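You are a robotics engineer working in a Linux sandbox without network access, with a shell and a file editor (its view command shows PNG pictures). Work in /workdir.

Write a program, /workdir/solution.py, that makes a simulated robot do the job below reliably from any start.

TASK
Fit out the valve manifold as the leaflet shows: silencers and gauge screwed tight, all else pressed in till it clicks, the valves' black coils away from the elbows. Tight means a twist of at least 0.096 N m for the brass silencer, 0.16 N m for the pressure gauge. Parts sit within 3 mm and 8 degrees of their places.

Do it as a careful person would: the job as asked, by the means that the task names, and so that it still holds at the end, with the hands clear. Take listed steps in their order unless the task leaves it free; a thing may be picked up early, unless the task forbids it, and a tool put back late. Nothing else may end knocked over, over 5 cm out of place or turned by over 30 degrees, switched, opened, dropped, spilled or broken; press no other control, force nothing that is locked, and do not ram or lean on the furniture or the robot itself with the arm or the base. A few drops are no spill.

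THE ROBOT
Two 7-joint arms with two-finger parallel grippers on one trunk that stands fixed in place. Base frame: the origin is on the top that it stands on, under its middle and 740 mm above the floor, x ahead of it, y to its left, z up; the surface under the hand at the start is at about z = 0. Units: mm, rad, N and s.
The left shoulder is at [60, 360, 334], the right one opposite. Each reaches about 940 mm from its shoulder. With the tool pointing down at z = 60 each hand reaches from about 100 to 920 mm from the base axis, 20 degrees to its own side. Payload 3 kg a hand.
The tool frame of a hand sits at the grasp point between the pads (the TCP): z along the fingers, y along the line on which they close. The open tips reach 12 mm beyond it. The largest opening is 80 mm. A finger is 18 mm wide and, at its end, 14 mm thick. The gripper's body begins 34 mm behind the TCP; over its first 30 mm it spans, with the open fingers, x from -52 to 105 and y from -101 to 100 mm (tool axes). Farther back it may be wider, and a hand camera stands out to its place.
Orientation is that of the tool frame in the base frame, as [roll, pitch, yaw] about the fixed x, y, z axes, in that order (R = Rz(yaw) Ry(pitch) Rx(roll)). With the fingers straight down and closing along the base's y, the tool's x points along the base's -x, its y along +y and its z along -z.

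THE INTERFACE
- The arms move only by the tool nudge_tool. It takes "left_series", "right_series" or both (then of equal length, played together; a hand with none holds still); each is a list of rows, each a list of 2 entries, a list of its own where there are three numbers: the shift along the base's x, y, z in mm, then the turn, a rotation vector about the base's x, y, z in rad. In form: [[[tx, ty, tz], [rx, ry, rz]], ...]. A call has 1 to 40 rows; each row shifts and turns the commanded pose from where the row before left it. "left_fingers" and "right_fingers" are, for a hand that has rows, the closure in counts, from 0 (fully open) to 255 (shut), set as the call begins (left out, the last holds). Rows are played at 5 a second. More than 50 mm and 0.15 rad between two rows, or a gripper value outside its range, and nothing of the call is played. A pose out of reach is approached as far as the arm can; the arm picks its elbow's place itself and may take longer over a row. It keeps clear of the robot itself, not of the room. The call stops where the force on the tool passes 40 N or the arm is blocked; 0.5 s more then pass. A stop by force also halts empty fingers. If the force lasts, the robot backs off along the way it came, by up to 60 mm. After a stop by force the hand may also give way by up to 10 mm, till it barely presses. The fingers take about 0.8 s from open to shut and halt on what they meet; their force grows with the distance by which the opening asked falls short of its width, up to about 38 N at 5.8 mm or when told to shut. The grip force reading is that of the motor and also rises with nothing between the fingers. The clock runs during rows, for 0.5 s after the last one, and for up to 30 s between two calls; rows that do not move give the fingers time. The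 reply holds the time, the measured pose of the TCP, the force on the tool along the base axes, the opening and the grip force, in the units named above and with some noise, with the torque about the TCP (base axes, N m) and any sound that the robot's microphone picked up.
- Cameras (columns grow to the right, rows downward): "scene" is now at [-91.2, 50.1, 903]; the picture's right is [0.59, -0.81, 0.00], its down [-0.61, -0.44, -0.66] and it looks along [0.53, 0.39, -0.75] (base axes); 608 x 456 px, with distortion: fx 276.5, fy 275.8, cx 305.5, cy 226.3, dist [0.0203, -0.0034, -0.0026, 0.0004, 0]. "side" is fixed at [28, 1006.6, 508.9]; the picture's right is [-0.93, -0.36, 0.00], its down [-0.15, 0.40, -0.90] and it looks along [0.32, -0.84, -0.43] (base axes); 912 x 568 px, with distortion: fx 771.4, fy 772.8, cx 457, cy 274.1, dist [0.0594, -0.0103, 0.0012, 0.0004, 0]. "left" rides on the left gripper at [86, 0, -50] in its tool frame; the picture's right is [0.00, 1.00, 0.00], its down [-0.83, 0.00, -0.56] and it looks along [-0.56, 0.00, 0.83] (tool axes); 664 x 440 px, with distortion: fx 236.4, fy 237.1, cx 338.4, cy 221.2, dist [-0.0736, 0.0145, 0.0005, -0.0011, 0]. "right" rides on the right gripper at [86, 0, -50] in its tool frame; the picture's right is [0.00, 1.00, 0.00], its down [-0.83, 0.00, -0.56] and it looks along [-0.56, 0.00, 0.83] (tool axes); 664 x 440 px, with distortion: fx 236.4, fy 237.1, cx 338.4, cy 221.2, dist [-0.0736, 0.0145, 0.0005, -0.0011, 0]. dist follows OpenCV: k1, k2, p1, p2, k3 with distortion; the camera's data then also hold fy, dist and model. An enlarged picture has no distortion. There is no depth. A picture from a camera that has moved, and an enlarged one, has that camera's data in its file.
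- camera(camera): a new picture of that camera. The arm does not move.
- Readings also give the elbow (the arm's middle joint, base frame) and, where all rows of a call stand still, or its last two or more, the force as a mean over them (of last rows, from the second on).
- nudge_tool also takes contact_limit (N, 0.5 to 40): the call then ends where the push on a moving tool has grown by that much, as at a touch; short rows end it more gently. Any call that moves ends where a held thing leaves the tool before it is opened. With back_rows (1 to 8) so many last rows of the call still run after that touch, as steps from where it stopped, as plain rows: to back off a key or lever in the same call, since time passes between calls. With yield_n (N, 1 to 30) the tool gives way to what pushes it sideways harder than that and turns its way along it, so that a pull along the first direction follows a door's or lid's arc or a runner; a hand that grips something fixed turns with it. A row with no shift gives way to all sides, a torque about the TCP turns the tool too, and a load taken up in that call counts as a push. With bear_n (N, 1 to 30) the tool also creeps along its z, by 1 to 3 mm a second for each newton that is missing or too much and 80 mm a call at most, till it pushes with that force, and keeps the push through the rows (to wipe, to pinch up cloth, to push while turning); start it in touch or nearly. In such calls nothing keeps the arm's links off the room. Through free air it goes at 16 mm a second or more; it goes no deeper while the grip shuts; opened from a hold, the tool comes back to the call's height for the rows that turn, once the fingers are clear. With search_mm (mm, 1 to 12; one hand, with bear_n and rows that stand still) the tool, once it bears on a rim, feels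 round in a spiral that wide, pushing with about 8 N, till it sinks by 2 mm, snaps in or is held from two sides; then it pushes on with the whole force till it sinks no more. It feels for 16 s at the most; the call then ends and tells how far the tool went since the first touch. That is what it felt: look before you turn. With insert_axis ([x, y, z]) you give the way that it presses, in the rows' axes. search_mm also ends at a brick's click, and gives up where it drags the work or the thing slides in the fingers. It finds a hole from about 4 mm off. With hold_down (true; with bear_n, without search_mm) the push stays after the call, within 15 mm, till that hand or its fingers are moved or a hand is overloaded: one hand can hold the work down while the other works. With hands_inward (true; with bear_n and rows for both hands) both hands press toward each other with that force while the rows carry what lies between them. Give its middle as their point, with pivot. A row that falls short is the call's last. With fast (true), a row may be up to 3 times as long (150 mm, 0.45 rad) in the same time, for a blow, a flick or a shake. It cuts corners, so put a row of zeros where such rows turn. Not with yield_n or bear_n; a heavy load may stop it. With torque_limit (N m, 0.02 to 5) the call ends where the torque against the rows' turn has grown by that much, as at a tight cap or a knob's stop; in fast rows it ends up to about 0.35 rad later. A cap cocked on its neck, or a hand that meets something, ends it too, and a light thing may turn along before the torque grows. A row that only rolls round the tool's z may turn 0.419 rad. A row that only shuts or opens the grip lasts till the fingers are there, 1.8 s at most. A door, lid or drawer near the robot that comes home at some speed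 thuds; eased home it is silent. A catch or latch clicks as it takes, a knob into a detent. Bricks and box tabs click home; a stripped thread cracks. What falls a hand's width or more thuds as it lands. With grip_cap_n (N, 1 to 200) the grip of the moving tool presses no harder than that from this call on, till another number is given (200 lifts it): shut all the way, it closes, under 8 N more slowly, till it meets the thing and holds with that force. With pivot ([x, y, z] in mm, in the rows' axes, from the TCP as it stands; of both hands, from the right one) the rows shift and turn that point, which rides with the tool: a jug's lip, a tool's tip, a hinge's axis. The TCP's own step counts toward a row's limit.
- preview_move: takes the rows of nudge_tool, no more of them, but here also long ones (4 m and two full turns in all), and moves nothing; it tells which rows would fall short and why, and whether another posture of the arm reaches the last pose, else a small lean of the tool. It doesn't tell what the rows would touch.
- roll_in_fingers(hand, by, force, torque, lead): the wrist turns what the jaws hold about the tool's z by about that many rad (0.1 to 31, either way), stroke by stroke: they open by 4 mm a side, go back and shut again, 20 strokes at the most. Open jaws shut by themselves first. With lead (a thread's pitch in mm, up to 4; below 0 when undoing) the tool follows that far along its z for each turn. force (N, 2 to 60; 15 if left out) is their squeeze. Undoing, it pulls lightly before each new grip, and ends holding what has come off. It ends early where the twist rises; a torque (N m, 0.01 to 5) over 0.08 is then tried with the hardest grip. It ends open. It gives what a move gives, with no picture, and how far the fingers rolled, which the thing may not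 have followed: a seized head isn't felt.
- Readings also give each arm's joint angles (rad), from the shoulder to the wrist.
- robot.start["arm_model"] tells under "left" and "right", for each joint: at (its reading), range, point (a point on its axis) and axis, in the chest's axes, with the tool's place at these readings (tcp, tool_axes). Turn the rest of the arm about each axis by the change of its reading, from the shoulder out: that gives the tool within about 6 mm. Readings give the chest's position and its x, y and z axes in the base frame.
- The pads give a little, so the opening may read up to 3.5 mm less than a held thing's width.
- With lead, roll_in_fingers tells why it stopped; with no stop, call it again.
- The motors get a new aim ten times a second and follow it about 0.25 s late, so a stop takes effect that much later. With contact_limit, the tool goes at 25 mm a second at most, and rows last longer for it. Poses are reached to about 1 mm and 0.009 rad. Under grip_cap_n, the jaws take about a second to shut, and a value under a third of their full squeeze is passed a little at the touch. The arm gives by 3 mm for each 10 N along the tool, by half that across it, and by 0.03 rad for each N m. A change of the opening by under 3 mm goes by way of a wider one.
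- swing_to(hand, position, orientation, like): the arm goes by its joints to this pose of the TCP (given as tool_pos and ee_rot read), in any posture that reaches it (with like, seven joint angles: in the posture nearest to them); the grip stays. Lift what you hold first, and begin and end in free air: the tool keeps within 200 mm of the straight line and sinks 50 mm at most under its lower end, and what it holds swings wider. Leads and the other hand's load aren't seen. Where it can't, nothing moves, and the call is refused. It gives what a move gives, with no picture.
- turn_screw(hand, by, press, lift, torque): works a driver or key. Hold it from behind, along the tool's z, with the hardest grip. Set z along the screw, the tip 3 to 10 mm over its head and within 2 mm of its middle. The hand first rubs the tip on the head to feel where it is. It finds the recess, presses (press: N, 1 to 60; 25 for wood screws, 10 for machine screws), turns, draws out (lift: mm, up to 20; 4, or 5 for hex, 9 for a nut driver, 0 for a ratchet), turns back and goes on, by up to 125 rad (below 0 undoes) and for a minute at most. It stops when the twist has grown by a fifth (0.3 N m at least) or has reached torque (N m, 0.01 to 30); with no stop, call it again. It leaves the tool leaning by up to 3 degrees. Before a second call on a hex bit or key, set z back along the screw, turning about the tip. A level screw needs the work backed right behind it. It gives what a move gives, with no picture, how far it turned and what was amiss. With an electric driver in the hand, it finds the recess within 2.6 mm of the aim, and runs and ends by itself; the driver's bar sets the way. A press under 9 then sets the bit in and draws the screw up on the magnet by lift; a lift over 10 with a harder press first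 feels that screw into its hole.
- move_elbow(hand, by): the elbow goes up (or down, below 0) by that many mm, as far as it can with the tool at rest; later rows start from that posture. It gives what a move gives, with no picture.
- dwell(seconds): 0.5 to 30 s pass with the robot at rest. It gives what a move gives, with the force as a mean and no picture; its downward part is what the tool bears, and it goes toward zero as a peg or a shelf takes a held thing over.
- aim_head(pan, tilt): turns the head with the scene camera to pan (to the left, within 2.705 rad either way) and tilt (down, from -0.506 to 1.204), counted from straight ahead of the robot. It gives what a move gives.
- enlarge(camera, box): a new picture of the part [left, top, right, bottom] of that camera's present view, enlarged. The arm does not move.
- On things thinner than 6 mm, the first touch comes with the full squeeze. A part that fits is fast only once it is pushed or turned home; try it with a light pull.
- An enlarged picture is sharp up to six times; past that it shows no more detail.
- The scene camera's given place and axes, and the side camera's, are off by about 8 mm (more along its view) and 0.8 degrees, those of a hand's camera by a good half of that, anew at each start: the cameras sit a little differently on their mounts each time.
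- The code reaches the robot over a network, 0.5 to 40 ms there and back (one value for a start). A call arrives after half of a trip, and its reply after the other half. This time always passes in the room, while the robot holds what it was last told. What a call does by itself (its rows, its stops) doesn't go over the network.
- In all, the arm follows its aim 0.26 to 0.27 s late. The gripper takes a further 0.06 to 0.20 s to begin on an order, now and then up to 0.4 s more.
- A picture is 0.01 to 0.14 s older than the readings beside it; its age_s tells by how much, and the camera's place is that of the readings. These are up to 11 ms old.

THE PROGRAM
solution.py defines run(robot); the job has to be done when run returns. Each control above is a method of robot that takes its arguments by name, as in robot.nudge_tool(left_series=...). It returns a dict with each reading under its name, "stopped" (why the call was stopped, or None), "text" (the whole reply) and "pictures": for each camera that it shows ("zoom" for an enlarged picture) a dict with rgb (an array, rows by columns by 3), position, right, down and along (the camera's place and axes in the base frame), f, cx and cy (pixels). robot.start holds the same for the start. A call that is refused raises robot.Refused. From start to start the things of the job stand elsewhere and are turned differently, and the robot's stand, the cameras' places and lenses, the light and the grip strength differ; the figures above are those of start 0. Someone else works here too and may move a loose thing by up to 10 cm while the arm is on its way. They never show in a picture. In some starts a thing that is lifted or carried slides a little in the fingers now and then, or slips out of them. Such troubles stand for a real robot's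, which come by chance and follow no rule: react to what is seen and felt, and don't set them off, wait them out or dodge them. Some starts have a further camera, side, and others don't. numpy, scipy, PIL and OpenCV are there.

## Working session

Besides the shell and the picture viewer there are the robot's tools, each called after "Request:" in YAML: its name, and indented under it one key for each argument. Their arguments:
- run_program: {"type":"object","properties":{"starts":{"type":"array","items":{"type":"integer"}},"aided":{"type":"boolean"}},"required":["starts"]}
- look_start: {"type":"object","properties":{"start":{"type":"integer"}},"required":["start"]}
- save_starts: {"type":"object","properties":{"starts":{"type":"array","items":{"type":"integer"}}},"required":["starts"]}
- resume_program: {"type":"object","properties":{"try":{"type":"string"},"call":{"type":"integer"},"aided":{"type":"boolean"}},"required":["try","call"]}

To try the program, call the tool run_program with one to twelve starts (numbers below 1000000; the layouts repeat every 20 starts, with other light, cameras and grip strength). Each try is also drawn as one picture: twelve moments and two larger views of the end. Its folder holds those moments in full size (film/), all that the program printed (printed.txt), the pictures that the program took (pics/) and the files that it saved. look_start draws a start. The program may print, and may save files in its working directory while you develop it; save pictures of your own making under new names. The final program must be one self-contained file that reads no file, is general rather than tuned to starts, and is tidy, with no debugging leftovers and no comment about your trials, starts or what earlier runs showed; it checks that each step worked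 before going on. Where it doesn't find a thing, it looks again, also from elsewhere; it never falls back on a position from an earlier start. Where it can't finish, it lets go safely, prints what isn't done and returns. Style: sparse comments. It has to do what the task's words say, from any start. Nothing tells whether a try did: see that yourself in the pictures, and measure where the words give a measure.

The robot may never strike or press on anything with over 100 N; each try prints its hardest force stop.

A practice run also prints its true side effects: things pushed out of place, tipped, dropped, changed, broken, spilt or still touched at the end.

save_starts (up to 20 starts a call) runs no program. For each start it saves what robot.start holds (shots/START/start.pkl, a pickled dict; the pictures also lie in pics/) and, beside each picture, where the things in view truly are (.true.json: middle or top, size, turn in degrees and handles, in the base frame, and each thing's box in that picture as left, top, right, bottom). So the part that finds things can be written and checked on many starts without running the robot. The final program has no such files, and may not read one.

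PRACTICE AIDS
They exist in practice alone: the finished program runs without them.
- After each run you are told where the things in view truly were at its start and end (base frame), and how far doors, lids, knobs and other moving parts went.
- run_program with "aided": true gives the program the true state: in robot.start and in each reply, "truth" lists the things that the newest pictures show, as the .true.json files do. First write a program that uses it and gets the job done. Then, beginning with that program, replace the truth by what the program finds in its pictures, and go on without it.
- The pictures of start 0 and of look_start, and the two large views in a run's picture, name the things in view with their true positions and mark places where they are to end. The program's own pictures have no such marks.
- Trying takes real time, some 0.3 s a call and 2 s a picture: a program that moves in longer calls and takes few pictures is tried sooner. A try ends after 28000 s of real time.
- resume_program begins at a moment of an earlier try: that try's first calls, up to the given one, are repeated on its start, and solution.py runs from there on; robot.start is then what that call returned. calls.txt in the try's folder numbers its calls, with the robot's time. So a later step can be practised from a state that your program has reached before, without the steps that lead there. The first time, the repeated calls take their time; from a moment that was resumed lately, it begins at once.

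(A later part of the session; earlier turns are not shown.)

```bash
cd /workdir && cat src/a_geo.py src/b_arm.py src/c_rig.py
```

```text
"""Fits out the valve manifold in the leaflet's order.

The hand cameras are calibrated on the manifold's holes and the parts are found by fitting solid
models to the pictures. A part that lies is set upright by passing it from hand to hand.
"""
import collections
import contextlib
import functools
import itertools
import warnings

import cv2
import numpy as np
from scipy import ndimage
from scipy.optimize import least_squares
from scipy.sparse.csgraph import dijkstra
from scipy.spatial import ConvexHull, cKDTree
from scipy.spatial.transform import Rotation

HANDS = ("left", "right")
OTHER = {"left": "right", "right": "left"}
X, Y, Z = np.eye(3)
RNG = np.random.default_rng(1)
warnings.filterwarnings("ignore", "Gimbal lock")


class Trouble(Exception):
    """A step did not work; the caller may try again."""


class Refusal(Trouble):
    """The robot did not carry out a call."""


class Hopeless(Exception):
    """The job cannot be finished."""


# ---------------------------------------------------------------- geometry

def unit(v):
    v = np.asarray(v, float)
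    return v / np.maximum(np.linalg.norm(v, axis=-1, keepdims=True), 1e-12)


def turn(axis, degrees):
    return Rotation.from_rotvec(unit(axis) * np.radians(degrees)).as_matrix()


def rotvec(R):
    return Rotation.from_matrix(R).as_rotvec()


def pose(p=(0, 0, 0), R=np.eye(3)):
    p, R = np.asarray(p, float), np.asarray(R, float)
    T = np.zeros(np.broadcast_shapes(p.shape[:-1], R.shape[:-2]) + (4, 4))
    T[..., :3, :3], T[..., :3, 3], T[..., 3, 3] = R, p, 1
    return T


def inverse(T):
    R = np.swapaxes(T[..., :3, :3], -1, -2)
    return pose(-(R @ T[..., :3, 3:])[..., 0], R)


def apply(T, points):
    return points @ np.swapaxes(T[..., :3, :3], -1, -2) + T[..., None, :3, 3]


def shifted(T, by):
    return pose(T[..., :3, 3] + by, T[..., :3, :3])


def stepped(T, step):
    """T shifted by step[:3] and turned about its own origin by step[3:], both in base axes."""
    return pose(T[:3, 3] + step[..., :3], Rotation.from_rotvec(step[..., 3:]).as_matrix() @ T[:3, :3])


def difference(A, B):
    return np.r_[B[:3, 3] - A[:3, 3], rotvec(B[:3, :3] @ A[:3, :3].T)]


def gap(A, B):
    """Distance in mm and angle in degrees between two poses."""
    d = difference(A, B)
    return np.linalg.norm(d[:3]), np.degrees(np.linalg.norm(d[3:]))


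def pointing_down(yaw):
    return turn(Z, yaw) @ np.diag([-1.0, 1, -1])


def direction(azimuth, tilt):
    return turn(Z, azimuth) @ turn(Y, tilt) @ Z


def angle_about(axis, a, b):
    return np.arctan2(np.cross(a, b) @ axis, (a * b).sum(-1) - (a @ axis) * (b @ axis))


def two_turns(u, v, a, b):
    """The angles about u and, before that, about v, square to it, that take each a to b; with their rows."""
    square = (a * a).sum(1) - (b @ u) ** 2 - (a @ v) ** 2
    k = np.flatnonzero(square > 0)
    side = np.r_[np.sqrt(square[k]), -np.sqrt(square[k])]
    k = np.r_[k, k]
    between = np.c_[b[k] @ u, a[k] @ v, side] @ [u, v, np.cross(u, v)]
    return k, angle_about(u, between, b[k]), angle_about(v, a[k], between)


def distances(a, b):
    """Between all points of a (..., n, 3) and of b (..., m, 3)."""
    squares = (a * a).sum(-1)[..., None] + (b * b).sum(-1)[..., None, :] - 2 * a @ np.swapaxes(b, -1, -2)
    return np.sqrt(np.maximum(squares, 0))


def box_distance(points, boxes):
    """Least signed distance of points (..., n, 3) to axis-parallel boxes (m, 2, 3)."""
    least = np.full(points.shape[:-2], np.inf)
    if points.shape[-2] == 0:
        return least
    for low, high in np.asarray(boxes, points.dtype):
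        d = np.maximum(low - points, points - high)
        out = np.maximum(d, 0)
        deepest = np.maximum(np.maximum(d[..., 0], d[..., 1]), d[..., 2])
        d = np.sqrt(np.einsum("...k,...k", out, out)) + np.minimum(deepest, 0)
        least = np.minimum(least, d.min(-1))
    return least


def box_skin(boxes, spacing):
    skins = []
    for low, high in np.asarray(boxes, float):
        axes = [np.linspace(a, b, int(np.ceil((b - a) / spacing)) + 1) for a, b in zip(low, high)]
        grid = np.stack(np.meshgrid(*axes), -1).reshape(-1, 3)
        skins.append(grid[((grid == low) | (grid == high)).any(1)])
    return np.vstack(skins)


# ---------------------------------------------------------------- the robot's own shape and reach

CAMERA = pose([86, 0, -50], np.array([[0, 1, 0], [-0.8269, 0, -0.5624], [-0.5624, 0, 0.8269]]).T)
PALM = np.array([[[-21, -97, -60], [21, 97, -34]],
                 [[-14, -103, -100], [14, 103, -38]],
                 [[-29, -92, -105], [29, 92, -60]],
                 [[-53, -18, -85], [-20, 18, -43]],
                 [[67, -17, -92], [117, 17, -44]],
                 [[20, -10, -112], [86, 10, -60]],
                 [[-45, -45, -165], [45, 45, -105]],
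                 [[-36, -92, -148], [36, 90, -105]]], float)
PALM_SKIN = box_skin(PALM, 25)

# Spheres that cover the right arm with all joints at zero: link, centre from the shoulder, radius.
SPHERES = np.array([
    (0, 0, 0, -300, 78), (0, 0, 0, -250, 74), (0, 0, 0, -200, 66), (0, 0, 0, -155, 62),
    (1, 0, 0, -110, 64), (1, 0, -25, -60, 62), (1, 0, 25, -60, 62), (1, 0, -68, 0, 60), (1, 0, 68, 0, 60),
    (1, 0, 0, 0, 60), (2, 0, 0, 100, 70), (2, 0, 0, 190, 62),
    (3, 20, 0, 260, 70), (3, 82, -52, 316, 62), (3, 82, 52, 316, 62),
    (4, 0, 0, 400, 70), (4, 0, 0, 480, 62), (5, 0, 20, 530, 60),
    (5, 0, 75, 580, 45), (5, 0, 80, 640, 42), (5, 0, 70, 700, 56),
    (6, 0, 0, 700, 54), (6, -45, 0, 700, 50), (6, -88, 0, 655, 48), (6, -88, 0, 720, 48)], float)
LINK, RADIUS = SPHERES[:, 0].astype(int), SPHERES[:, 4]


def fingers(opening):
    h = opening / 2
    one = np.array([[[-9, h, -6], [9, h + 14.5, 12]],
                    [[-10.7, h + 8, -14], [10.7, h + 22, -6]],
                    [[-10.7, h + 9, -34], [10.7, h + 27, -14]]])
    other = one.copy()
    other[:, :, 1] = -one[:, ::-1, 1]
    return np.vstack([one, other])


@functools.lru_cache(maxsize=None)
def hand_skin(opening, spacing):
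    """Points all over a hand, more widely spaced farther from the fingers."""
    parts = (fingers(opening), 1), (PALM[[0, 1, 3, 4]], 2), (PALM[[2, 5, 6, 7]], 5)
    return np.vstack([box_skin(boxes, min(spacing * k, 20)) for boxes, k in parts]).astype(np.float32)


class Arm:
    """Seven joints: the first three meet in the shoulder, the fifth and sixth in the wrist."""

    def __init__(self, model, chest):
        self.at = np.array(model["at"])
        self.low, self.high = np.array(model["range"]).T
        self.points = np.array(model["point"]) + chest
        self.axes = unit(model["axis"])
        self.tool = pose(np.array(model["tcp"]) + chest,
                         Rotation.from_matrix(np.array(model["tool_axes"]).T).as_matrix())
        self.shoulder, self.wrist = (
            self.points[j] + self.axes[j] * ((self.points[j + 1] - self.points[j]) @ self.axes[j]) for j in (0, 4))
        stretched = inverse(self.links(np.zeros((1, 7)))[0, LINK])
        mirror = [1, -np.sign(self.shoulder[1]), 1]
        self.centres = apply(stretched, (SPHERES[:, 1:4] * mirror + self.shoulder)[:, None])

    def joint(self, j, change):
        cross, change = np.cross(np.eye(3), self.axes[j]), change[:, None, None]
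        R = np.eye(3) + np.sin(change) * cross + (1 - np.cos(change)) * (cross @ cross)
        return pose(self.points[j] - R @ self.points[j], R)

    def links(self, q):
        frames = [np.broadcast_to(np.eye(4), (len(q), 4, 4))]
        for j in range(7):
            frames.append(frames[-1] @ self.joint(j, q[:, j] - self.at[j]))
        return np.stack(frames, 1)

    def tcp(self, q):
        return self.links(np.atleast_2d(q))[:, 7] @ self.tool

    def body(self, q):
        """Sphere centres and tool poses for joint angles (n, 7)."""
        frames = self.links(q)
        return apply(frames[:, LINK], self.centres)[:, :, 0], frames[:, 7] @ self.tool

    def slack(self, q):
        return np.minimum(q - self.low, self.high - q)

    def awkwardness(self, q):
        tight = np.maximum(0.45 - self.slack(q), 0)
        straight = np.maximum(0.9 - q[..., 3], 0)
        return 0.8 * q[..., 2] ** 2 + 10 * ((tight ** 2).sum(-1) + straight ** 2) + 0.25 * np.abs(q[..., 4])

    def solve(self, T, last):
        """All postures for tool poses T with the last joint's angles: the pose's index and the joints."""
        def moved(U, point):
            return apply(U, point[None])[:, 0]

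        forearm = T @ inverse(self.tool) @ self.joint(6, self.at[6] - last)
        upper, lower = np.cross(self.axes[3], [self.shoulder, self.wrist] - self.points[3])
        span = ((moved(forearm, self.wrist) - self.shoulder) ** 2).sum(1)
        cosine = (upper @ upper + lower @ lower - span) / 2 / np.linalg.norm(upper) / np.linalg.norm(lower)
        index = np.flatnonzero(np.abs(cosine) < 1)
        folded = angle_about(self.axes[3], lower, upper)
        elbow = folded - np.sign(folded) * np.arccos(cosine[index])
        k, q5, q6 = two_turns(self.axes[4], self.axes[5], moved(inverse(forearm[index]), self.shoulder) - self.wrist,
                              moved(self.joint(3, -elbow), self.shoulder) - self.wrist)
        index, rest = index[k], np.c_[elbow[k], q5, q6]
        R = (forearm[index] @ inverse(self.joint(3, elbow[k]) @ self.joint(4, q5) @ self.joint(5, q6)))[:, :3, :3]
        k, q1, q2 = two_turns(self.axes[0], self.axes[1], np.tile(self.axes[2], (len(R), 1)), R @ self.axes[2])
        left = np.swapaxes((self.joint(0, q1) @ self.joint(1, q2))[:, :3, :3], 1, 2) @ R[k]
        q3 = angle_about(self.axes[2], self.axes[1], left @ self.axes[1])
        q = np.c_[q1, q2, q3, rest[k], last[index[k]] - self.at[6]] + self.at
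        start = (self.low + self.high) / 2 - np.pi
        q = (q - start) % (2 * np.pi) + start
        good = self.slack(q).min(1) > 0.05
        return index[k][good], q[good]

    def postures(self, T):
        last = np.linspace(self.low[6] + 0.1, self.high[6] - 0.1, 56)
        index, q = self.solve(np.repeat(T, len(last), 0), np.tile(last, len(T)))
        return index // len(last), q

    def follow(self, T, q):
        """For tool poses T, the postures nearest to the postures q; NaN where there is none."""
        changes = np.linspace(-0.3, 0.3, 7)
        index, found = self.solve(np.repeat(T, len(changes), 0), (q[:, 6:] + changes).ravel())
        index //= len(changes)
        way = np.linalg.norm(found - q[index], axis=1)
        order = np.argsort(-way)
        order = order[way[order] < 1.2]
        nearest = np.full(q.shape, np.nan)
        nearest[index[order]] = found[order]
        return nearest

    def self_clearance(self, centres, tools):
        near, far = LINK <= 2, LINK >= 5
        outer = np.concatenate([apply(tools, PALM_SKIN), centres[:, far]], 1)
        radii = np.r_[np.zeros(len(PALM_SKIN)), RADIUS[far]]
        return (distances(centres[:, near], outer) - RADIUS[near, None] - radii).min((1, 2))

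class View:
    """An enlarged picture of a hand camera."""

    def __init__(self, picture, hand, rig):
        self.rgb, self.hand, self.tool, self.mounts = picture["rgb"], hand, rig.tool(hand), rig.mounts
        self.hands = [(rig.opening(h), rig.tool(h)) for h in HANDS]
        self.f, self.centre = picture["f"], np.array([picture["cx"], picture["cy"]])
        self.size = np.array(self.rgb.shape[1::-1])

    @property
    def pose(self):
        return self.tool @ self.mounts[self.hand]

    def smooth(self):
        return cv2.GaussianBlur(self.rgb.astype(np.float32), (0, 0), 0.8)

    def scale(self, point):
        """Pixels to the millimetre at a point."""
        return self.f / max((point - self.pose[:3, 3]) @ self.pose[:3, 2], 1)

    def project(self, points, T=None):
        T = self.pose if T is None else T
        local = (points - T[:3, 3]) @ T[:3, :3]
        return local[..., :2] / np.maximum(local[..., 2:], 1) * self.f + self.centre

    def rays(self, pixels, T=None):
        T = self.pose if T is None else T
        flat = (pixels - self.centre) / self.f
        return flat @ T[:3, :2].T + T[:3, 2]

    def on_plane(self, pixels, z, T=None):
        T = self.pose if T is None else T
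        rays = self.rays(pixels, T)
        return T[:3, 3] + rays * (z - T[2, 3]) / np.minimum(rays[..., 2:], -1e-3)

    def shows(self, pixels, border=0):
        return ((pixels >= border) & (pixels <= self.size - 1 - border)).all(-1)


class Rig:
    """The robot with its readings, its pictures and its ways round what stands on the bench."""

    MAST = np.linspace([20, 0, 0], [-100, 0, 900], 12)
    SIDE_WALL = -505
    GIVE = np.array([0.15, 0.15, 0.3])
    PARKED = {"left": np.array([0.42, -0.45, 0, 0.95, 0, 1.3, 0]), "right": np.array([0, -0.45, 0, 0.95, 0, 1.3, 0])}

    def __init__(self, robot):
        self.robot, self.state = robot, robot.start
        chest = np.array(robot.start["chest position"])
        self.arms = {h: Arm(robot.start["arm_model"][h], chest) for h in HANDS}
        self.mounts = {h: CAMERA for h in HANDS}
        self.loads = {h: np.zeros((0, 3)) for h in HANDS}
        self.aims = {h: self.tool(h) for h in HANDS}
        self.furniture, self.floor, self.clicked = None, None, False

    def call(self, name, **arguments):
        try:
            reply = getattr(self.robot, name)(**arguments)
        except self.robot.Refused as refusal:
            raise Refusal(f"{name} was refused: {refusal}") from refusal
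        TRUTH[0] = reply.get("truth")  # DEV
        NOTE(name, arguments, reply)  # DEV
        if "left_tool_pos" in reply:
            self.state = reply
        self.clicked |= any(word in str(reply.get("heard")) for word in ("snap", "click"))
        return reply

    def tool(self, hand):
        return pose(self.state[hand + "_tool_pos"],
                    Rotation.from_euler("xyz", self.state[hand + "_ee_rot"]).as_matrix())

    def joints(self, hand):
        return np.array(self.state[hand + "_joint angles"])

    def opening(self, hand):
        return self.state[hand + "_opening"]

    def force(self, hand):
        return np.array(self.state[hand + "_contact_force"])

    # ---- room for the arms

    def clearance(self, hand, q, other_q=None, at_work=False, hands_meet=False):
        """Free millimetres round the arm, beyond the margins, for each of the postures q.

        The things near a hand that is at work, and a hand that it meets, are checked more finely elsewhere.
        """
        arm = self.arms[hand]
        centres, tools = arm.body(q)
        points = apply(tools, np.vstack([hand_skin(round(self.opening(hand)), 20), self.loads[hand]]))
        balls, radii = centres[:, LINK >= 2], RADIUS[LINK >= 2]
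        other_q = self.joints(OTHER[hand]) if other_q is None else other_q
        others, other_tool = (a[0] for a in self.arms[OTHER[hand]].body(other_q[None]))
        others, other_radii = np.vstack([others, self.MAST]), np.r_[RADIUS, np.full(len(self.MAST), 70)]
        other_hand = np.vstack([PALM, fingers(self.opening(OTHER[hand])), [[[-35, -35, -20], [35, 35, 45]]]])
        local, alone = inverse(other_tool), at_work and not hands_meet
        gaps = [arm.self_clearance(centres, tools) - 24,
                (balls[..., 2] - radii).min(1) - 75,
                (balls[..., 1] - radii).min(1) - self.SIDE_WALL,
                (self.furniture.query(balls, distance_upper_bound=150)[0] - radii).min(1) - (3 if at_work else 15),
                (distances(balls, others) - radii[:, None] - other_radii).min((1, 2)) - (12 if alone else 22),
                (distances(points, others) - other_radii).min((1, 2)) - 26,
                (box_distance(apply(local, balls)[:, :, None], other_hand) - radii).min(1) - 26]
        if not at_work:
            gaps.append(self.floor.headroom(points) - 10)
        if not hands_meet:
            gaps.append(box_distance(apply(local, points), other_hand) - 15)
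        GAPS[:] = gaps  # DEV
        return np.min(gaps, 0)

    def too_low(self, T, opening, load=np.zeros((0, 3))):
        """By how much a hand at T is under the height from which it can travel."""
        return 12 - self.floor.headroom(apply(T, np.vstack([hand_skin(round(opening), 20), load])))

    def escapes(self, hand, q):
        """Some postures that may lead out of a tight place: the tool shifted, or the whole arm raised."""
        arm, count = self.arms[hand], 16
        shifts = (RNG.normal(0, 50, (count, 3)) + 60 * Z) * RNG.uniform(0.5, 2, (count, 1))
        near = arm.follow(shifted(arm.tcp(q), shifts), np.tile(q, (count, 1)))
        raised = q + RNG.random((6, 1)) * (self.PARKED[hand] - q) * (RNG.random((6, 7)) < [0.4, 1, 0.4, 0.6, 0, 0, 0])
        return RNG.permutation(np.vstack([near[np.isfinite(near[:, 0])], raised]))

    def route(self, hand, goal, direct):
        """Postures that lead to the goal through free air."""
        arm, start = self.arms[hand], self.joints(hand)
        ends = np.minimum(self.clearance(hand, np.array([start, goal])) - 2, 0)

        def passable(a, b):
            q = np.linspace(a, b, int(np.abs(b - a).max() / 0.035) + 3)
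            away = np.abs(q[:, None] - [start, goal]).max(2)
            need = np.minimum(ends + 150 * away, 8).min(1)
            return all((self.clearance(hand, q[k::4]) >= need[k::4]).all() for k in (2, 0, 1, 3)
                       if len(q) > k)

        if direct and passable(start, goal):
            return [goal]
        nodes, known = np.array([start, goal]), {(0, 1): False}
        for spread in (0.15, 0.25, 0.35, 0.5, 0.7):
            q = start + RNG.random((60, 1)) * (goal - start) + RNG.normal(0, spread, (60, 7))
            q[:, 1] -= RNG.random(60) * 0.4
            for q in (self.escapes(hand, start), self.escapes(hand, goal), np.clip(q, arm.low + 0.22, arm.high - 0.22)):
                nodes = np.vstack([nodes, q[self.clearance(hand, q) > 14][:14]])
            cost = np.linalg.norm(nodes[:, None] - nodes, axis=2) + 0.4
            for _ in range(60):
                for (i, j), free in known.items():
                    cost[i, j] = cost[j, i] = cost[i, j] if free else 0
                before = dijkstra(cost, indices=1, return_predecessors=True)[1]
                if before[0] < 0:
                    break
                path = [0]
                while path[-1] != 1:
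                    path.append(before[path[-1]])
                for edge in zip(path, path[1:]):
                    if edge not in known:
                        known[edge] = passable(*nodes[list(edge)])
                    if not known[edge]:
                        break
                else:
                    return list(nodes[path[1:]])
        raise Trouble("no free way for the arm")

    def swing(self, hand, q, T=None, retries=2):
        """Goes straight by the joints to the posture q; in legs, where the robot might choose another way."""
        arm, half = self.arms[hand], (self.joints(hand) + q) / 2
        way = arm.tcp(np.linspace(self.joints(hand), q, 9))
        bow = way - np.linspace(way[0], way[-1], 9)
        lean = np.linalg.norm(bow[:, 2, :3], axis=1).max() if len(self.loads[hand]) else 0
        if np.linalg.norm(bow[:, :3, 3], axis=1).max() < 150 and bow[:, 2, 3].min() > -35 and lean < 0.13:
            T = way[-1] if T is None else T
            try:
                reply = self.call("swing_to", hand=hand, position=T[:3, 3].tolist(), like=q.tolist(),
                                  orientation=Rotation.from_matrix(T[:3, :3]).as_euler("xyz").tolist())
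            except Refusal:
                SAY("refused", self.joints(hand), q, retries)  # DEV
                if not retries:
                    raise
                retries -= 1
            else:
                self.aims[hand] = self.tool(hand) if reply["stopped"] else T
                dev = self.joints(hand) - q  # DEV
                if np.abs(dev).max() > 0.35: print("  swing dev", hand, q.round(2), dev.round(2))  # DEV
                if reply["stopped"]:
                    raise Trouble(reply["stopped"])
                return
        self.swing(hand, half, None, retries)
        self.swing(hand, q, T, retries)

    def travel(self, hand, goal, T=None):
        """Brings the arm to the posture goal, whose tool pose is T."""
        low = self.too_low(self.tool(hand), self.opening(hand), self.loads[hand])
        if low > 5:
            self.nudge(hand, min(low, 90) * Z)
        for direct in (True, False, False):
            with contextlib.suppress(Refusal):
                for q in self.route(hand, goal, direct)[:-1]:
                    self.swing(hand, q)
                return self.swing(hand, goal, T)
        raise Trouble("the arm would not swing there")

    def choose(self, hand, poses, costs=0, margin=5, **options):
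        """The handiest free posture for one of the tool poses: its index and joint angles."""
        arm = self.arms[hand]
        index, q = arm.postures(poses)
        if len(q):
            cost = (arm.awkwardness(q) + 0.35 * np.linalg.norm(q - self.joints(hand), axis=1)
                    + np.broadcast_to(costs, len(poses))[index])
            order = np.argsort(cost)
            for batch in np.array_split(order, len(order) // 24 + 1):
                free = batch[self.clearance(hand, q[batch], **options) > margin]
                if len(free):
                    return index[free[0]], q[free[0]]
        raise Trouble("no free posture")

    def reach(self, hand, path, other_q=None, **options):
        """A posture from which the arm can follow a short path of tool poses: its cost and joint angles."""
        arm = self.arms[hand]
        other_q = self.PARKED[OTHER[hand]] if other_q is None else other_q
        q = arm.postures(path[0][None])[1][:, None]
        for T in path[1:]:
            q = q[np.isfinite(q[:, -1, 0])]
            if len(q):
                q = np.concatenate([q, arm.follow(np.tile(T, (len(q), 1, 1)), q[:, -1])[:, None]], 1)
        q = q[(arm.slack(q) > 0.1).all((1, 2))]
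        costs = arm.awkwardness(q).max(1) + 2 * np.maximum(np.abs(q[:, -1] - q[:, 0]).max(1) - 0.5, 0)
        order = np.argsort(costs)
        for batch in (order[:4], order[4::3]):
            if len(batch):
                free = self.clearance(hand, q[batch].reshape(-1, 7), other_q, at_work=True, **options)
                free = free.reshape(len(batch), -1).min(1)
                total = np.where(free > 1, costs[batch] + np.maximum(15 - free, 0) / 10, np.inf)
                if np.isfinite(total.min()):
                    return total.min(), q[batch[total.argmin()], 0]
        return np.inf, None

    def arrive(self, hand, path, **options):
        """Brings a hand to the beginning of a path, in a posture from which it can follow it."""
        q = self.reach(hand, path, self.joints(OTHER[hand]), **options)[1]
        if q is None:
            raise Trouble("the arm cannot get there")
        self.travel(hand, q, path[0])

    # ---- short straight moves

    def move(self, hand, T, speed=30, rest=0, **options):
        """Takes the tool straight to T at speed mm a row, and then rests for some rows."""
        step = difference(self.aims[hand], T)
        n = int(np.ceil(max(np.linalg.norm(step[:3]) / speed, np.linalg.norm(step[3:]) / 0.12, 1e-6)))
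        n = min(n, 40 - rest)
        rows = [(step / n).reshape(2, 3).tolist()] * n + [[[0, 0, 0], [0, 0, 0]]] * rest
        reply = self.call("nudge_tool", **{hand + "_series": rows}, **options)
        short = any("out of reach" in key for key in reply)
        if reply["stopped"] or short:
            T = self.tool(hand)
        elif "bear_n" in options:
            T = shifted(self.tool(hand), -self.GIVE * self.force(hand))
        self.aims[hand] = T
        return reply

    def go(self, hand, T, **options):
        """A straight move that should meet nothing."""
        reply = self.move(hand, T, **options)
        if reply["stopped"] or gap(self.tool(hand), T)[0] > 4:
            raise Trouble(f"the hand did not get there: {reply['stopped']}")

    def set_fingers(self, hand, opening):
        self.nudge(hand, np.zeros(3), **{hand + "_fingers": int(np.clip(round(255 * (1 - opening / 80)), 0, 255))})

    def nudge(self, hand, by, **options):
        return self.move(hand, shifted(self.aims[hand], by), **options)

    def bear(self, hand, force, **options):
        return self.nudge(hand, np.zeros(3), rest=12, bear_n=force, insert_axis=[0, 0, -1], **options)

    def withdraw(self, hand, path):
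        """Goes back along a path, from wherever near its end the tool is."""
        self.nudge(hand, (path[1] - path[2])[:3, 3], speed=8)
        self.nudge(hand, (path[0] - path[1])[:3, 3])

    def roll(self, hand, **options):
        reply = self.call("roll_in_fingers", hand=hand, **options)
        self.aims[hand] = self.tool(hand)
        return reply["stopped"]

    # ---- pictures

    def picture(self, hand, point, width):
        """An enlarged picture that is about width mm wide round a point."""
        lens = self.robot.start["pictures"][hand]
        size = np.array(lens["rgb"].shape[1::-1])
        local = apply(inverse(self.tool(hand) @ self.mounts[hand]), np.array([point], float))[0]
        flat = local[:2] / local[2]
        r2 = flat @ flat
        middle = flat * (1 + lens["dist"][0] * r2 + lens["dist"][1] * r2 ** 2) * lens["f"]
        half = size / 2 * np.clip(width * lens["f"] / local[2] / size[0], 1 / 6, 1)
        middle = np.clip(middle + [lens["cx"], lens["cy"]], half, size - half)
        return self.enlarge(hand, np.r_[middle - half, middle + half])

    def enlarge(self, hand, box):
        box = np.round(box).astype(int).tolist()
        zoom = self.call("enlarge", camera=hand, box=box)["pictures"]["zoom"]
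        view = View(zoom, hand, self)
        keep(view, TAG[0], q=[self.joints(h) for h in HANDS], time=self.state["time"], truth=TRUTH[0])  # DEV
        return view

    def face(self, hand, point, eyes, costs=0, askew=0):
        """Brings a camera to one of the eyes, with a point in view and askew degrees off its axis."""
        turns = np.array([pointing_down(yaw) @ turn(Y, pitch) @ turn(X, roll)
                          for yaw in range(0, 360, 30) for pitch in (-25, 0, 25) for roll in (-25, 0, 25)])
        costs = np.repeat(np.broadcast_to(costs, len(eyes)), len(turns))
        eyes, turns = np.repeat(eyes, len(turns), 0), np.tile(turns, (len(eyes), 1, 1))
        sight = ((point - eyes)[:, None] @ turns @ CAMERA[:3, :3])[:, 0]
        across, below = np.degrees(np.arctan2(sight[:, :2].T, sight[:, 2]))
        good = (np.abs(across - askew) < 20) & (below > -26) & (below < 3)
        poses = pose(eyes - turns @ CAMERA[:3, 3], turns)[good]
        i, q = self.choose(hand, poses, (costs + 1.5 * (1 + turns[:, 2, 2]) + np.abs(across - askew) / 60)[good], 10)
        self.travel(hand, q, poses[i])

    def look(self, hand, point, eyes, width, *preferences):
        self.face(hand, point, eyes, *preferences)
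        return self.picture(hand, point, width)

    def sweep(self, hand, eye, region):
        """Up to four pictures of a region of the bench from about the eye."""
        tried = list(itertools.product((0, 60, 120), (0, 180, 30, -30, 90, -90), (30, 15)))
        turns = np.array([pointing_down(yaw) @ turn(Y, pitch) for _, yaw, pitch in tried])
        poses = pose(eye + np.outer([out for out, _, _ in tried], X) - turns @ CAMERA[:3, 3], turns)
        costs = [out / 25 + 3 * abs(np.sin(np.radians(yaw))) + (pitch < 30) for out, yaw, pitch in tried]
        i, q = self.choose(hand, poses, costs, 10)
        self.travel(hand, q, poses[i])
        lens = self.robot.start["pictures"][hand]
        whole, views = View(lens, hand, self), []
        for corner in itertools.product((0.14, 0.49), (0.02, 0.36)):
            covered = whole.on_plane((corner + RNG.random((200, 2)) * 0.37) * whole.size, 0)
            if ((covered > region[0]) & (covered < region[1]))[:, :2].all(1).mean() > 0.2:
                views.append(self.enlarge(hand, np.r_[corner, np.add(corner, 0.37)] * np.tile(whole.size, 2)))
        return views

    def park(self, hand):
        """Takes an arm up and out of the other's way."""
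        if gap(self.tool(hand), self.arms[hand].tcp(self.PARKED[hand])[0])[0] > 30:
            self.travel(hand, self.PARKED[hand])
```

```bash
cd /workdir && cat src/d0_things.py src/da_kinds.py src/db_world.py src/e_cal.py
```

```text
# ---------------------------------------------------------------- the things of the job

PLATE_HEIGHT = 26.0
STATIONS = (63, 27, -9, -45)
HOLES = np.array([[x, y, 0] for y in STATIONS for x in (-34, -1, 29)]
                 + [[-26, 109, 0], [26, 109, 0], [0, -103, 0]], float)
BORES = np.array([4.2, 4.7, 3.2] * 4 + [5.1, 5.1, 6.7])
CHAMFER = [1.0, 1.2]


WAYS = np.array([direction(137.5 * i, np.degrees(np.arccos(1 - (i + 0.5) / 80))) for i in range(160)])

# Ranges of hue, of chroma and of lightness against the bench.
COLOURS = {"bench": (118, 170, 0.135, 0.34, -9, 9), "blue": (100, 140, 0.38, 9, -9, 9),
           "green": (185, 240, 0.3, 9, -9, 9), "brass": (276, 302, 0.3, 9, -9, 9),
           "orange": (299, 338, 0.5, 9, -9, 9), "red": (343, 376, 0.5, 9, -9, 9),
           "black": (0, 440, -1, 0.16, -9, -0.35), "dark": (0, 440, -1, 0.11, -9, -0.05),
           "grey": (0, 440, -1, 0.125, -1.1, 0.75), "metal": (0, 440, -1, 0.125, -1.1, 9),
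           "cream": (0, 440, -1, 0.125, -0.7, 9), "paper": (0, 440, -1, 0.15, -0.5, 9),
           "robot": (0, 440, -1, 9, -9, 9)}
TINT = {name: number for number, name in enumerate(COLOURS)}
VIVID = [TINT[name] for name in ("green", "brass", "orange", "red")]


def ring(radius, z, n=24):
    angles = np.arange(n) * 2 * np.pi / n
    return np.c_[radius * np.cos(angles), radius * np.sin(angles), np.full(n, float(z))]


def rod(radius, low, high, bevels=(0, 0), n=24):
    return np.unique(np.vstack([ring(radius - bevels[0], low, n), ring(radius, low + bevels[0], n),
                                ring(radius, high - bevels[1], n), ring(radius - bevels[1], high, n)]), axis=0)


def block(low, high, bevel=0.0):
    return np.unique([corner for axis in np.eye(3) for corner in itertools.product(
        *zip(low + bevel * (1 - axis), high - bevel * (1 - axis)))], axis=0)


class Solid:
    """Convex pieces, each of one colour, in the thing's own frame."""

    def __init__(self, *pieces):
        self.tints = np.array([TINT[colour] for colour, _ in pieces])
        self.corners = [corners for _, corners in pieces]
        self.planes = [np.unique(ConvexHull(c).equations.round(5), axis=0) for c in self.corners]
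        self.hull = np.vstack(self.corners)
        self.low, self.high = self.hull.min(0), self.hull.max(0)
        self.middle, self.radius = (self.low + self.high) / 2, np.linalg.norm(self.high - self.low) / 2

    def depths(self, eyes, rays):
        """How many ray lengths ahead each piece is met."""
        met = []
        for planes in self.planes:
            slope = rays @ planes[:, :3].T + 1e-12
            t = -(eyes @ planes[:, :3].T + planes[:, 3]) / slope
            enter, leave = np.where(slope < 0, t, -np.inf).max(-1), np.where(slope > 0, t, np.inf).min(-1)
            met.append(np.where((enter < leave) & (leave > 0), enter, np.inf))
        return np.array(met)

    def looks(self):
        """Seen from each of the WAYS: points on it and just round it, their colours, which lie round it, their area."""
        cell, count = self.radius / 22, 240
        grid = np.stack(np.meshgrid(*[np.arange(-28, 29) * cell] * 2), -1)
        looks = []
        for way in WAYS:
            across = unit(np.cross(way, [0.6, 0.8, 0.01]))
            eyes = self.middle + grid @ [across, np.cross(way, across)] + way * self.radius
            met = self.depths(eyes, -way)
            away, nearest = ndimage.distance_transform_edt(np.isinf(met.min(0)), return_indices=True)
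            met = met[:, nearest[0], nearest[1]]
            chosen = np.argwhere(away < np.where(np.isin(self.tints[met.argmin(0)], VIVID), 4.5, 2.3))
            i, j = chosen[np.linspace(0, len(chosen) - 1, count).astype(int)].T
            met = met[:, i, j]
            looks.append((eyes[i, j] - met.min(0)[:, None] * way, self.tints[met.argmin(0)], away[i, j] > 0,
                          len(chosen) * cell ** 2 / count))
        points, colours, outside, areas = (np.array(column) for column in zip(*looks))
        counts = np.bincount(colours.ravel())
        rarity = np.clip(np.sqrt(counts.max() / counts[colours]), 1, 3)
        # Shadows look black and much looks like metal.
        trust = np.select([colours == TINT["metal"], colours == TINT["black"]], [0.7, rarity * rarity / 3], rarity)
        return points, colours, outside, areas[:, None] * trust


def sample(image, pixels):
    flat = pixels.reshape(len(pixels), -1, 2).astype(np.float32)
    values = cv2.remap(image, flat, None, cv2.INTER_LINEAR, borderMode=cv2.BORDER_REPLICATE)
    return values.reshape(pixels.shape[:-1] + image.shape[2:])


def depths(solid, T, view, pixels):
    camera = inverse(T) @ view.pose
    return solid.depths(camera[:3, 3], view.rays(pixels, camera))


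def outline(solid, T, view, spacing):
    """Points on the visible rims of a solid, their outward normals in the picture, and their pieces."""
    points, normals, pieces = [], [], []
    for k, corners in enumerate(solid.corners):
        pixels = view.project(apply(T, corners))
        hull = cv2.convexHull(pixels.astype(np.float32), returnPoints=False)[:, 0]
        hull = np.r_[hull, hull[0]]
        edges = np.diff(pixels[hull], axis=0)
        way = np.r_[0, np.cumsum(np.linalg.norm(edges, axis=1))]
        at = np.arange(spacing / 2, min(way[-1], 1500 * spacing), spacing)
        points.append(np.transpose([np.interp(at, way, c) for c in corners[hull].T]))
        normals.append(unit(edges[np.searchsorted(way, at) - 1])[:, ::-1] * [1, -1])
        pieces.append(np.full(len(at), k))
    points, normals, pieces = np.vstack(points), np.vstack(normals), np.concatenate(pieces)
    pixels = view.project(apply(T, points))
    both = np.array([pixels - normals, pixels + 1.5 * normals])
    inner, outer = np.moveaxis(depths(solid, T, view, both), 1, 0)
    near = inner[pieces, np.arange(len(pieces))]
    alike = np.isfinite(outer.min(0)) & (solid.tints[outer.argmin(0)] == solid.tints[pieces])
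    shown = view.shows(pixels, 4) & np.isfinite(near) & (near <= inner.min(0) + 0.05) & ~alike
    return points[shown], normals[shown], pieces[shown]


def find_edges(view, pixels, normals, reach):
    """Where, along each normal and within about reach pixels, the colour changes, and how surely."""
    steps = np.arange(-2 * reach - 2, 2 * reach + 2.1, 0.5)
    profile = np.log(sample(view.smooth, pixels[:, None] + steps[:, None] * normals[:, None]) + 14)
    light = profile.mean(2, keepdims=True)
    change = np.linalg.norm(np.gradient(profile - 0.72 * light, axis=1), axis=2) * 2
    merit = change * np.exp(-0.5 * (steps / reach) ** 2)
    peak = (change >= np.roll(change, 1, 1)) & (change > np.roll(change, -1, 1))
    k = np.clip((merit * peak).argmax(1), 1, len(steps) - 2)
    a, b, c = (change[np.arange(len(k)), k + i] for i in (-1, 0, 1))
    offsets = steps[k] + np.clip(0.25 * (a - c) / np.minimum(a - 2 * b + c, -1e-6), -0.5, 0.5)
    return offsets, np.clip((b - 0.008) / 0.03, 0, 1) * (np.abs(offsets) < 2 * reach)


class Kind(Solid):
    """A sort of part. Its origin lies on its seat, z points up from there and x towards a valve's coil.

    A hold is the axis that the fingers close along (None round a shaft), the box between them, and a cost.
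    The button is where a fingertip presses it home.
    """

    def __init__(self, name, pieces, holds, repeat=360, torque=0.0, lead=0.0, cues=(0,), button=(0, 0, 0)):
        super().__init__(*pieces)
        self.name, self.holds, self.repeat, self.cues = name, holds, repeat, cues
        self.torque, self.lead, self.button = torque, lead, np.array(button)
        self.stem = -self.low[2]
        self.skin = np.vstack([corners[::len(corners) // 24 + 1] for corners in self.corners])

    def surface(self):
        points, _, outside, _ = self.looks
        return np.vstack([self.hull, points[~outside][::25]])

    def centre(self, T):
        return T[:3, 3] + T[:3, :3] @ self.middle


def shaft(radius, low, high, cost=0.0):
    return None, [-radius, -radius, low], [radius, radius, high], cost


def module(name, height, pieces, upright_hold):
    pins = [("metal", rod(4.5, -12, 0, (1, 0))), ("metal", rod(3, -12, 0, (1, 0)) + 30 * X)]
    body = [-13, -9, 0], [43, 9, height]
    return Kind(name, pieces + pins, [(Y, *body, 0), (X, *body, 0.4), upright_hold], button=(12, 0, height))


def valve(colour):
    return module(colour + " valve", 34, [(colour, block([-13, -9, 0], [23, 9, 34], 0.6)),
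                                          ("black", block([23, -9, 0], [43, 9, 42], 0.8))],
                  (Z, [-5, -5, -12], [5, 5, 34.5], 3))


BLUE, ORANGE, GREEN = valve("blue"), valve("orange"), valve("green")
BLANK = module("blanking module", 18, [("cream", block([-13, -9, 0], [43, 9, 18], 0.6)),
                                       ("black", block([34.5, -9.1, 17], [38.5, 9.1, 18.1]))],
               (Z, [7, -9, 0], [24.5, 9, 18], 1.5))
SILENCER = Kind("silencer", [("brass", rod(9, 7.5, 37, (0, 1.5))), ("brass", rod(10.4, 0, 7.5, (0.3, 0.3), 6)),
                             ("brass", rod(4.8, -9, 0, (0.7, 0)))],
                [shaft(9, 8, 36), shaft(10.4, 0, 8, 0.8)], repeat=60, torque=0.096, lead=1.2)
GAUGE = Kind("gauge", [("black", rod(21, 12, 34, (2, 2), 48)), ("brass", rod(9.25, 0, 12, (0.3, 0), 6)),
                       ("brass", rod(6.5, -9, 0, (0.7, 0))), ("paper", rod(18.4, 33, 34.1, n=48))],
             [shaft(21, 14, 32), shaft(9.25, 0, 12, 1.5)], repeat=60, torque=0.16, lead=1.4, cues=(0, 3))
ELBOW = Kind("elbow", [("grey", rod(7, 0, 24, (0.3, 2))), ("grey", rod(4, -14, 0, (1, 0))),
                       ("grey", rod(6.1, 0, 13) @ turn(Y, 90) + 16 * Z),
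                       ("blue", rod(6.1, 13, 15.5, (0.3, 0.3)) @ turn(Y, 90) + 16 * Z)],
             [shaft(7, 0, 22), shaft(4, -13, 0, 1.5), (X, [-15.5, -5, 11], [7, 5, 21], 1)],
             cues=(0, 3), button=(0, 0, 24))
PLUG = Kind("plug", [("red", rod(7, 0, 18)), ("red", rod(8, 18, 22, (0.3, 1))), ("red", rod(4, -12, 0, (1, 0)))],
            [shaft(7, 0, 18), shaft(8, 8, 22), shaft(4, -11, 0, 1.5)], repeat=1, button=(0, 0, 22))
KINDS = (SILENCER, GAUGE, BLUE, ORANGE, BLANK, GREEN, ELBOW, PLUG)

# The leaflet's steps: what goes into which hole.
STEPS = [(SILENCER, 12), (SILENCER, 13), (GAUGE, 14), (BLUE, 1), (ORANGE, 4), (BLANK, 7), (GREEN, 10),
         (ELBOW, 0), (ELBOW, 3), (ELBOW, 9), (PLUG, 6)]

MANIFOLD = Solid(("metal", block([-48, -130, -26], [48, 130, 0], 1)), ("metal", block([-11, -146, -26], [11, 146, -18])))
HOLDER = Solid(("dark", block([-42, -108, 0], [42, 108, 20], 1)))
LEAFLET = Solid(("paper", np.array([[x, y, z] for y in (-210, 210) for x, z in ((0, 0), (193, 0), (193, 265))], float)))


def slab(low, high, material="robot"):
    return Solid((material, block(low, high)))


PEDESTAL = Solid(("robot", rod(85, 0, 330)))
# The workplace, from the bench under the manifold's middle: the bench's edge, the next table with what
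# stands on it, its switch box, and the walls.
WORKPLACE = [slab([-600, 326, -5], [900, 1200, 0]), slab([-600, 343, 0], [228, 1200, 108]),
             slab([-600, 420, 0], [228, 1200, 170]), slab([-600, 343, 0], [-180, 1200, 390]),
             slab([228, 350, 0], [340, 1200, 80]), slab([450, -1200, 0], [900, 1200, 900])]
REGION = np.array([[-130, -400, 0], [345, 322, 0]])
LEAFLET_REGION = np.array([[150, -650, 0], [300, 150, 0]])
SWEEPS = {"right": ((190, -80), (30, -90), (200, -300), (20, -290)), "left": ((200, 100), (220, 300), (60, 270))}
# What the arms keep out of till they have seen it: first by distance from the robot, then round the manifold.
UNSEEN = (100, 110), (540, 200), (620, 270), (690, 900)
UNSURVEYED = [slab([-130, -900, 0], [450, -400, 63]), slab([-130, -400, 0], [450, 330, 63]),
              Solid(("robot", LEAFLET.hull * [1, 2.5, 1] + [228, -265, 0]))]
PRINTED = Solid(("robot", LEAFLET.hull))


class Heights:
    """How high things stand over each square millimetre."""

    CORNER, SHAPE = np.array([-100, -700]), (900, 1600)

    def __init__(self, grid=None):
        self.grid = np.zeros(self.SHAPE, np.float32) if grid is None else grid

    def cells(self, points):
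        return tuple(np.clip(points[..., k] - self.CORNER[k] + 0.5, 0, self.SHAPE[k] - 1).astype(int) for k in (0, 1))

    def plus(self, things):
        grid = self.grid.copy()
        for solid, T in things:
            rows, columns = self.cells(apply(T, solid.hull))
            window = np.s_[rows.min():rows.max() + 1, columns.min():columns.max() + 1]
            eyes = np.dstack([*np.mgrid[window] + self.CORNER[:, None, None], np.full(grid[window].shape, 1000)])
            grid[window] = np.maximum(grid[window], 1000 - solid.depths(apply(inverse(T), eyes), -T[2, :3]).min(0))
        return Heights(grid)

    def widened(self, by):
        return Heights(cv2.dilate(self.grid, cv2.getStructuringElement(cv2.MORPH_ELLIPSE, (2 * by + 1,) * 2)))

    def bounds(self):
        """The most and the least that the heights may be."""
        return self.widened(2), Heights(cv2.erode(self.grid, np.ones((5, 5))))

    def under(self, points):
        return self.grid[self.cells(points)]

    def headroom(self, points):
        """How far the lowest of the points (..., n, 3) is above what stands under it."""
        return (points[..., 2] - self.under(points)).min(-1)

    def surface(self):
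        """A search tree of points on the tops and sides of all that is tall."""
        filled = np.arange(70, 900, 10) <= self.widened(5).grid[::10, ::10, None]
        skin = np.argwhere(filled & ~ndimage.binary_erosion(filled, border_value=1))
        return cKDTree(skin * 10 + np.r_[self.CORNER, 70])


# ---------------------------------------------------------------- the manifold and the cameras' mounts

def hole_spots(view, z):
    """Pixels at the middles of round dark spots on light metal."""
    grey = cv2.GaussianBlur(view.rgb.astype(np.float32).mean(2), (0, 0), 1)
    scale = view.f / np.linalg.norm(view.on_plane(view.size / 2, z) - view.pose[:3, 3])
    around = cv2.morphologyEx(grey, cv2.MORPH_CLOSE, np.ones((int(scale * 20) | 1,) * 2, np.uint8))
    _, _, stats, middles = cv2.connectedComponentsWithStats(
        ((grey < 0.75 * around) & (around > 60)).astype(np.uint8))
    area = stats[:, 4] / scale ** 2
    return middles[(area > 12) & (area < 260) & (stats[:, 4] > 0.55 * stats[:, 2] * stats[:, 3])]


def find_manifold(views):
    """The manifold's rough pose from pictures taken at one place, or None."""
    spots = np.vstack([v.on_plane(hole_spots(v, PLATE_HEIGHT), PLATE_HEIGHT) for v in views]) @ [1, 1j, 0]
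    pattern = HOLES[:, :2] @ [1, 1j]
    best, found = 13.5, None
    for i, j in ((0, 11), (2, 9), (1, 14), (10, 12)):
        turns = (spots[:, None] - spots) / (pattern[j] - pattern[i])
        for b, a in np.argwhere(np.abs(np.abs(turns) - 1) < 0.04):
            misses = np.abs(((pattern - pattern[i]) * turns[b, a] + spots[a])[:, None] - spots).min(1)
            score = np.clip(2 - misses / 2, 0, 1).sum()
            if score > best:
                middle = spots[a] - pattern[i] * turns[b, a]
                best, found = score, pose([middle.real, middle.imag, PLATE_HEIGHT],
                                          turn(Z, np.angle(turns[b, a], deg=True)))
    return found


def rough_holes(view, plate):
    """Rows of hole number and pixel, from the dark spots."""
    pixels = hole_spots(view, plate[2, 3])
    if not len(pixels):
        return np.zeros((0, 3))
    offsets = view.on_plane(pixels, plate[2, 3]) - apply(plate, HOLES)[:, None]
    near = offsets[np.linalg.norm(offsets, axis=2) < 15]
    if not len(near):
        return np.zeros((0, 3))
    shift = near[(np.linalg.norm(near[:, None] - near, axis=2) < 3).sum(1).argmax()]
    hole, spot = np.nonzero(np.linalg.norm(offsets - shift, axis=2) < 3)
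    return np.c_[hole, pixels[spot]]


def exact_holes(view, plate):
    """Rows of hole number and pixel, from both rims of each hole's chamfer."""
    grey = np.sqrt(cv2.GaussianBlur(view.rgb.astype(np.float32).mean(2), (0, 0), 0.9))
    slopes = np.dstack([cv2.Sobel(grey, -1, 1, 0), cv2.Sobel(grey, -1, 0, 1)])
    grid = np.stack(np.meshgrid(*[np.linspace(-1, 1, 17)] * 2), -1).reshape(-1, 1, 2)
    rows = []
    for i, (hole, bore) in enumerate(zip(HOLES, BORES)):
        rims = view.project(apply(plate, hole + np.array([ring(bore + CHAMFER[0], 0, 40),
                                                          ring(bore, -CHAMFER[1], 40)])))
        if not view.shows(rims, 10).all():
            continue
        normals = unit(np.roll(rims, 1, 1) - np.roll(rims, -1, 1))[..., ::-1].reshape(-1, 2) * [1, -1]
        shift = np.zeros(2)
        for reach in (6, 1):
            tried = shift + grid * reach
            across = (sample(slopes, rims.reshape(-1, 2) + tried) * normals).sum(-1)
            shift = tried[np.sqrt(np.abs(across)).sum(1).argmax(), 0]
        rows.append([i, *(view.project(apply(plate, hole[None]))[0] + shift)])
    return np.reshape(rows, (-1, 3))


def calibrate(views, plate, mounts):
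    """Corrects the mounts; gives the manifold's pose and what is left of the error in mm."""
    def unpack(x):
        return ({h: stepped(CAMERA, x[6 * i:6 * i + 6]) for i, h in enumerate(HANDS)},
                pose([x[12], x[13], PLATE_HEIGHT], turn(Z, x[14])))

    def misses(x):
        errors, T = unpack(x)
        holes = apply(T, HOLES)
        parts = [(v.on_plane(s[:, 1:], PLATE_HEIGHT, v.tool @ errors[v.hand]) - holes[s[:, 0].astype(int)])[:, :2]
                 for v, s in zip(views, seen) if len(s) > 5]
        # An error that is common to a whole picture comes from one reading and counts less.
        return np.concatenate([(p - 0.87 * p.mean(0)).ravel() for p in parts]
                              + [x[:12] * np.tile(np.repeat([0.03, 12], 3), 2)])

    x = np.r_[np.zeros(12), plate[:2, 3], np.degrees(rotvec(plate[:3, :3])[2])]
    for find, scatter in ((rough_holes, 0.5), (exact_holes, 0.2), (exact_holes, 0.2)):
        seen = [find(v, plate) for v in views]
        fit = least_squares(misses, x, x_scale="jac", loss="soft_l1", f_scale=scatter)
        x = fit.x
        errors, plate = unpack(x)
        mounts.update(errors)
    return plate, np.percentile(np.abs(fit.fun), 80)
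```

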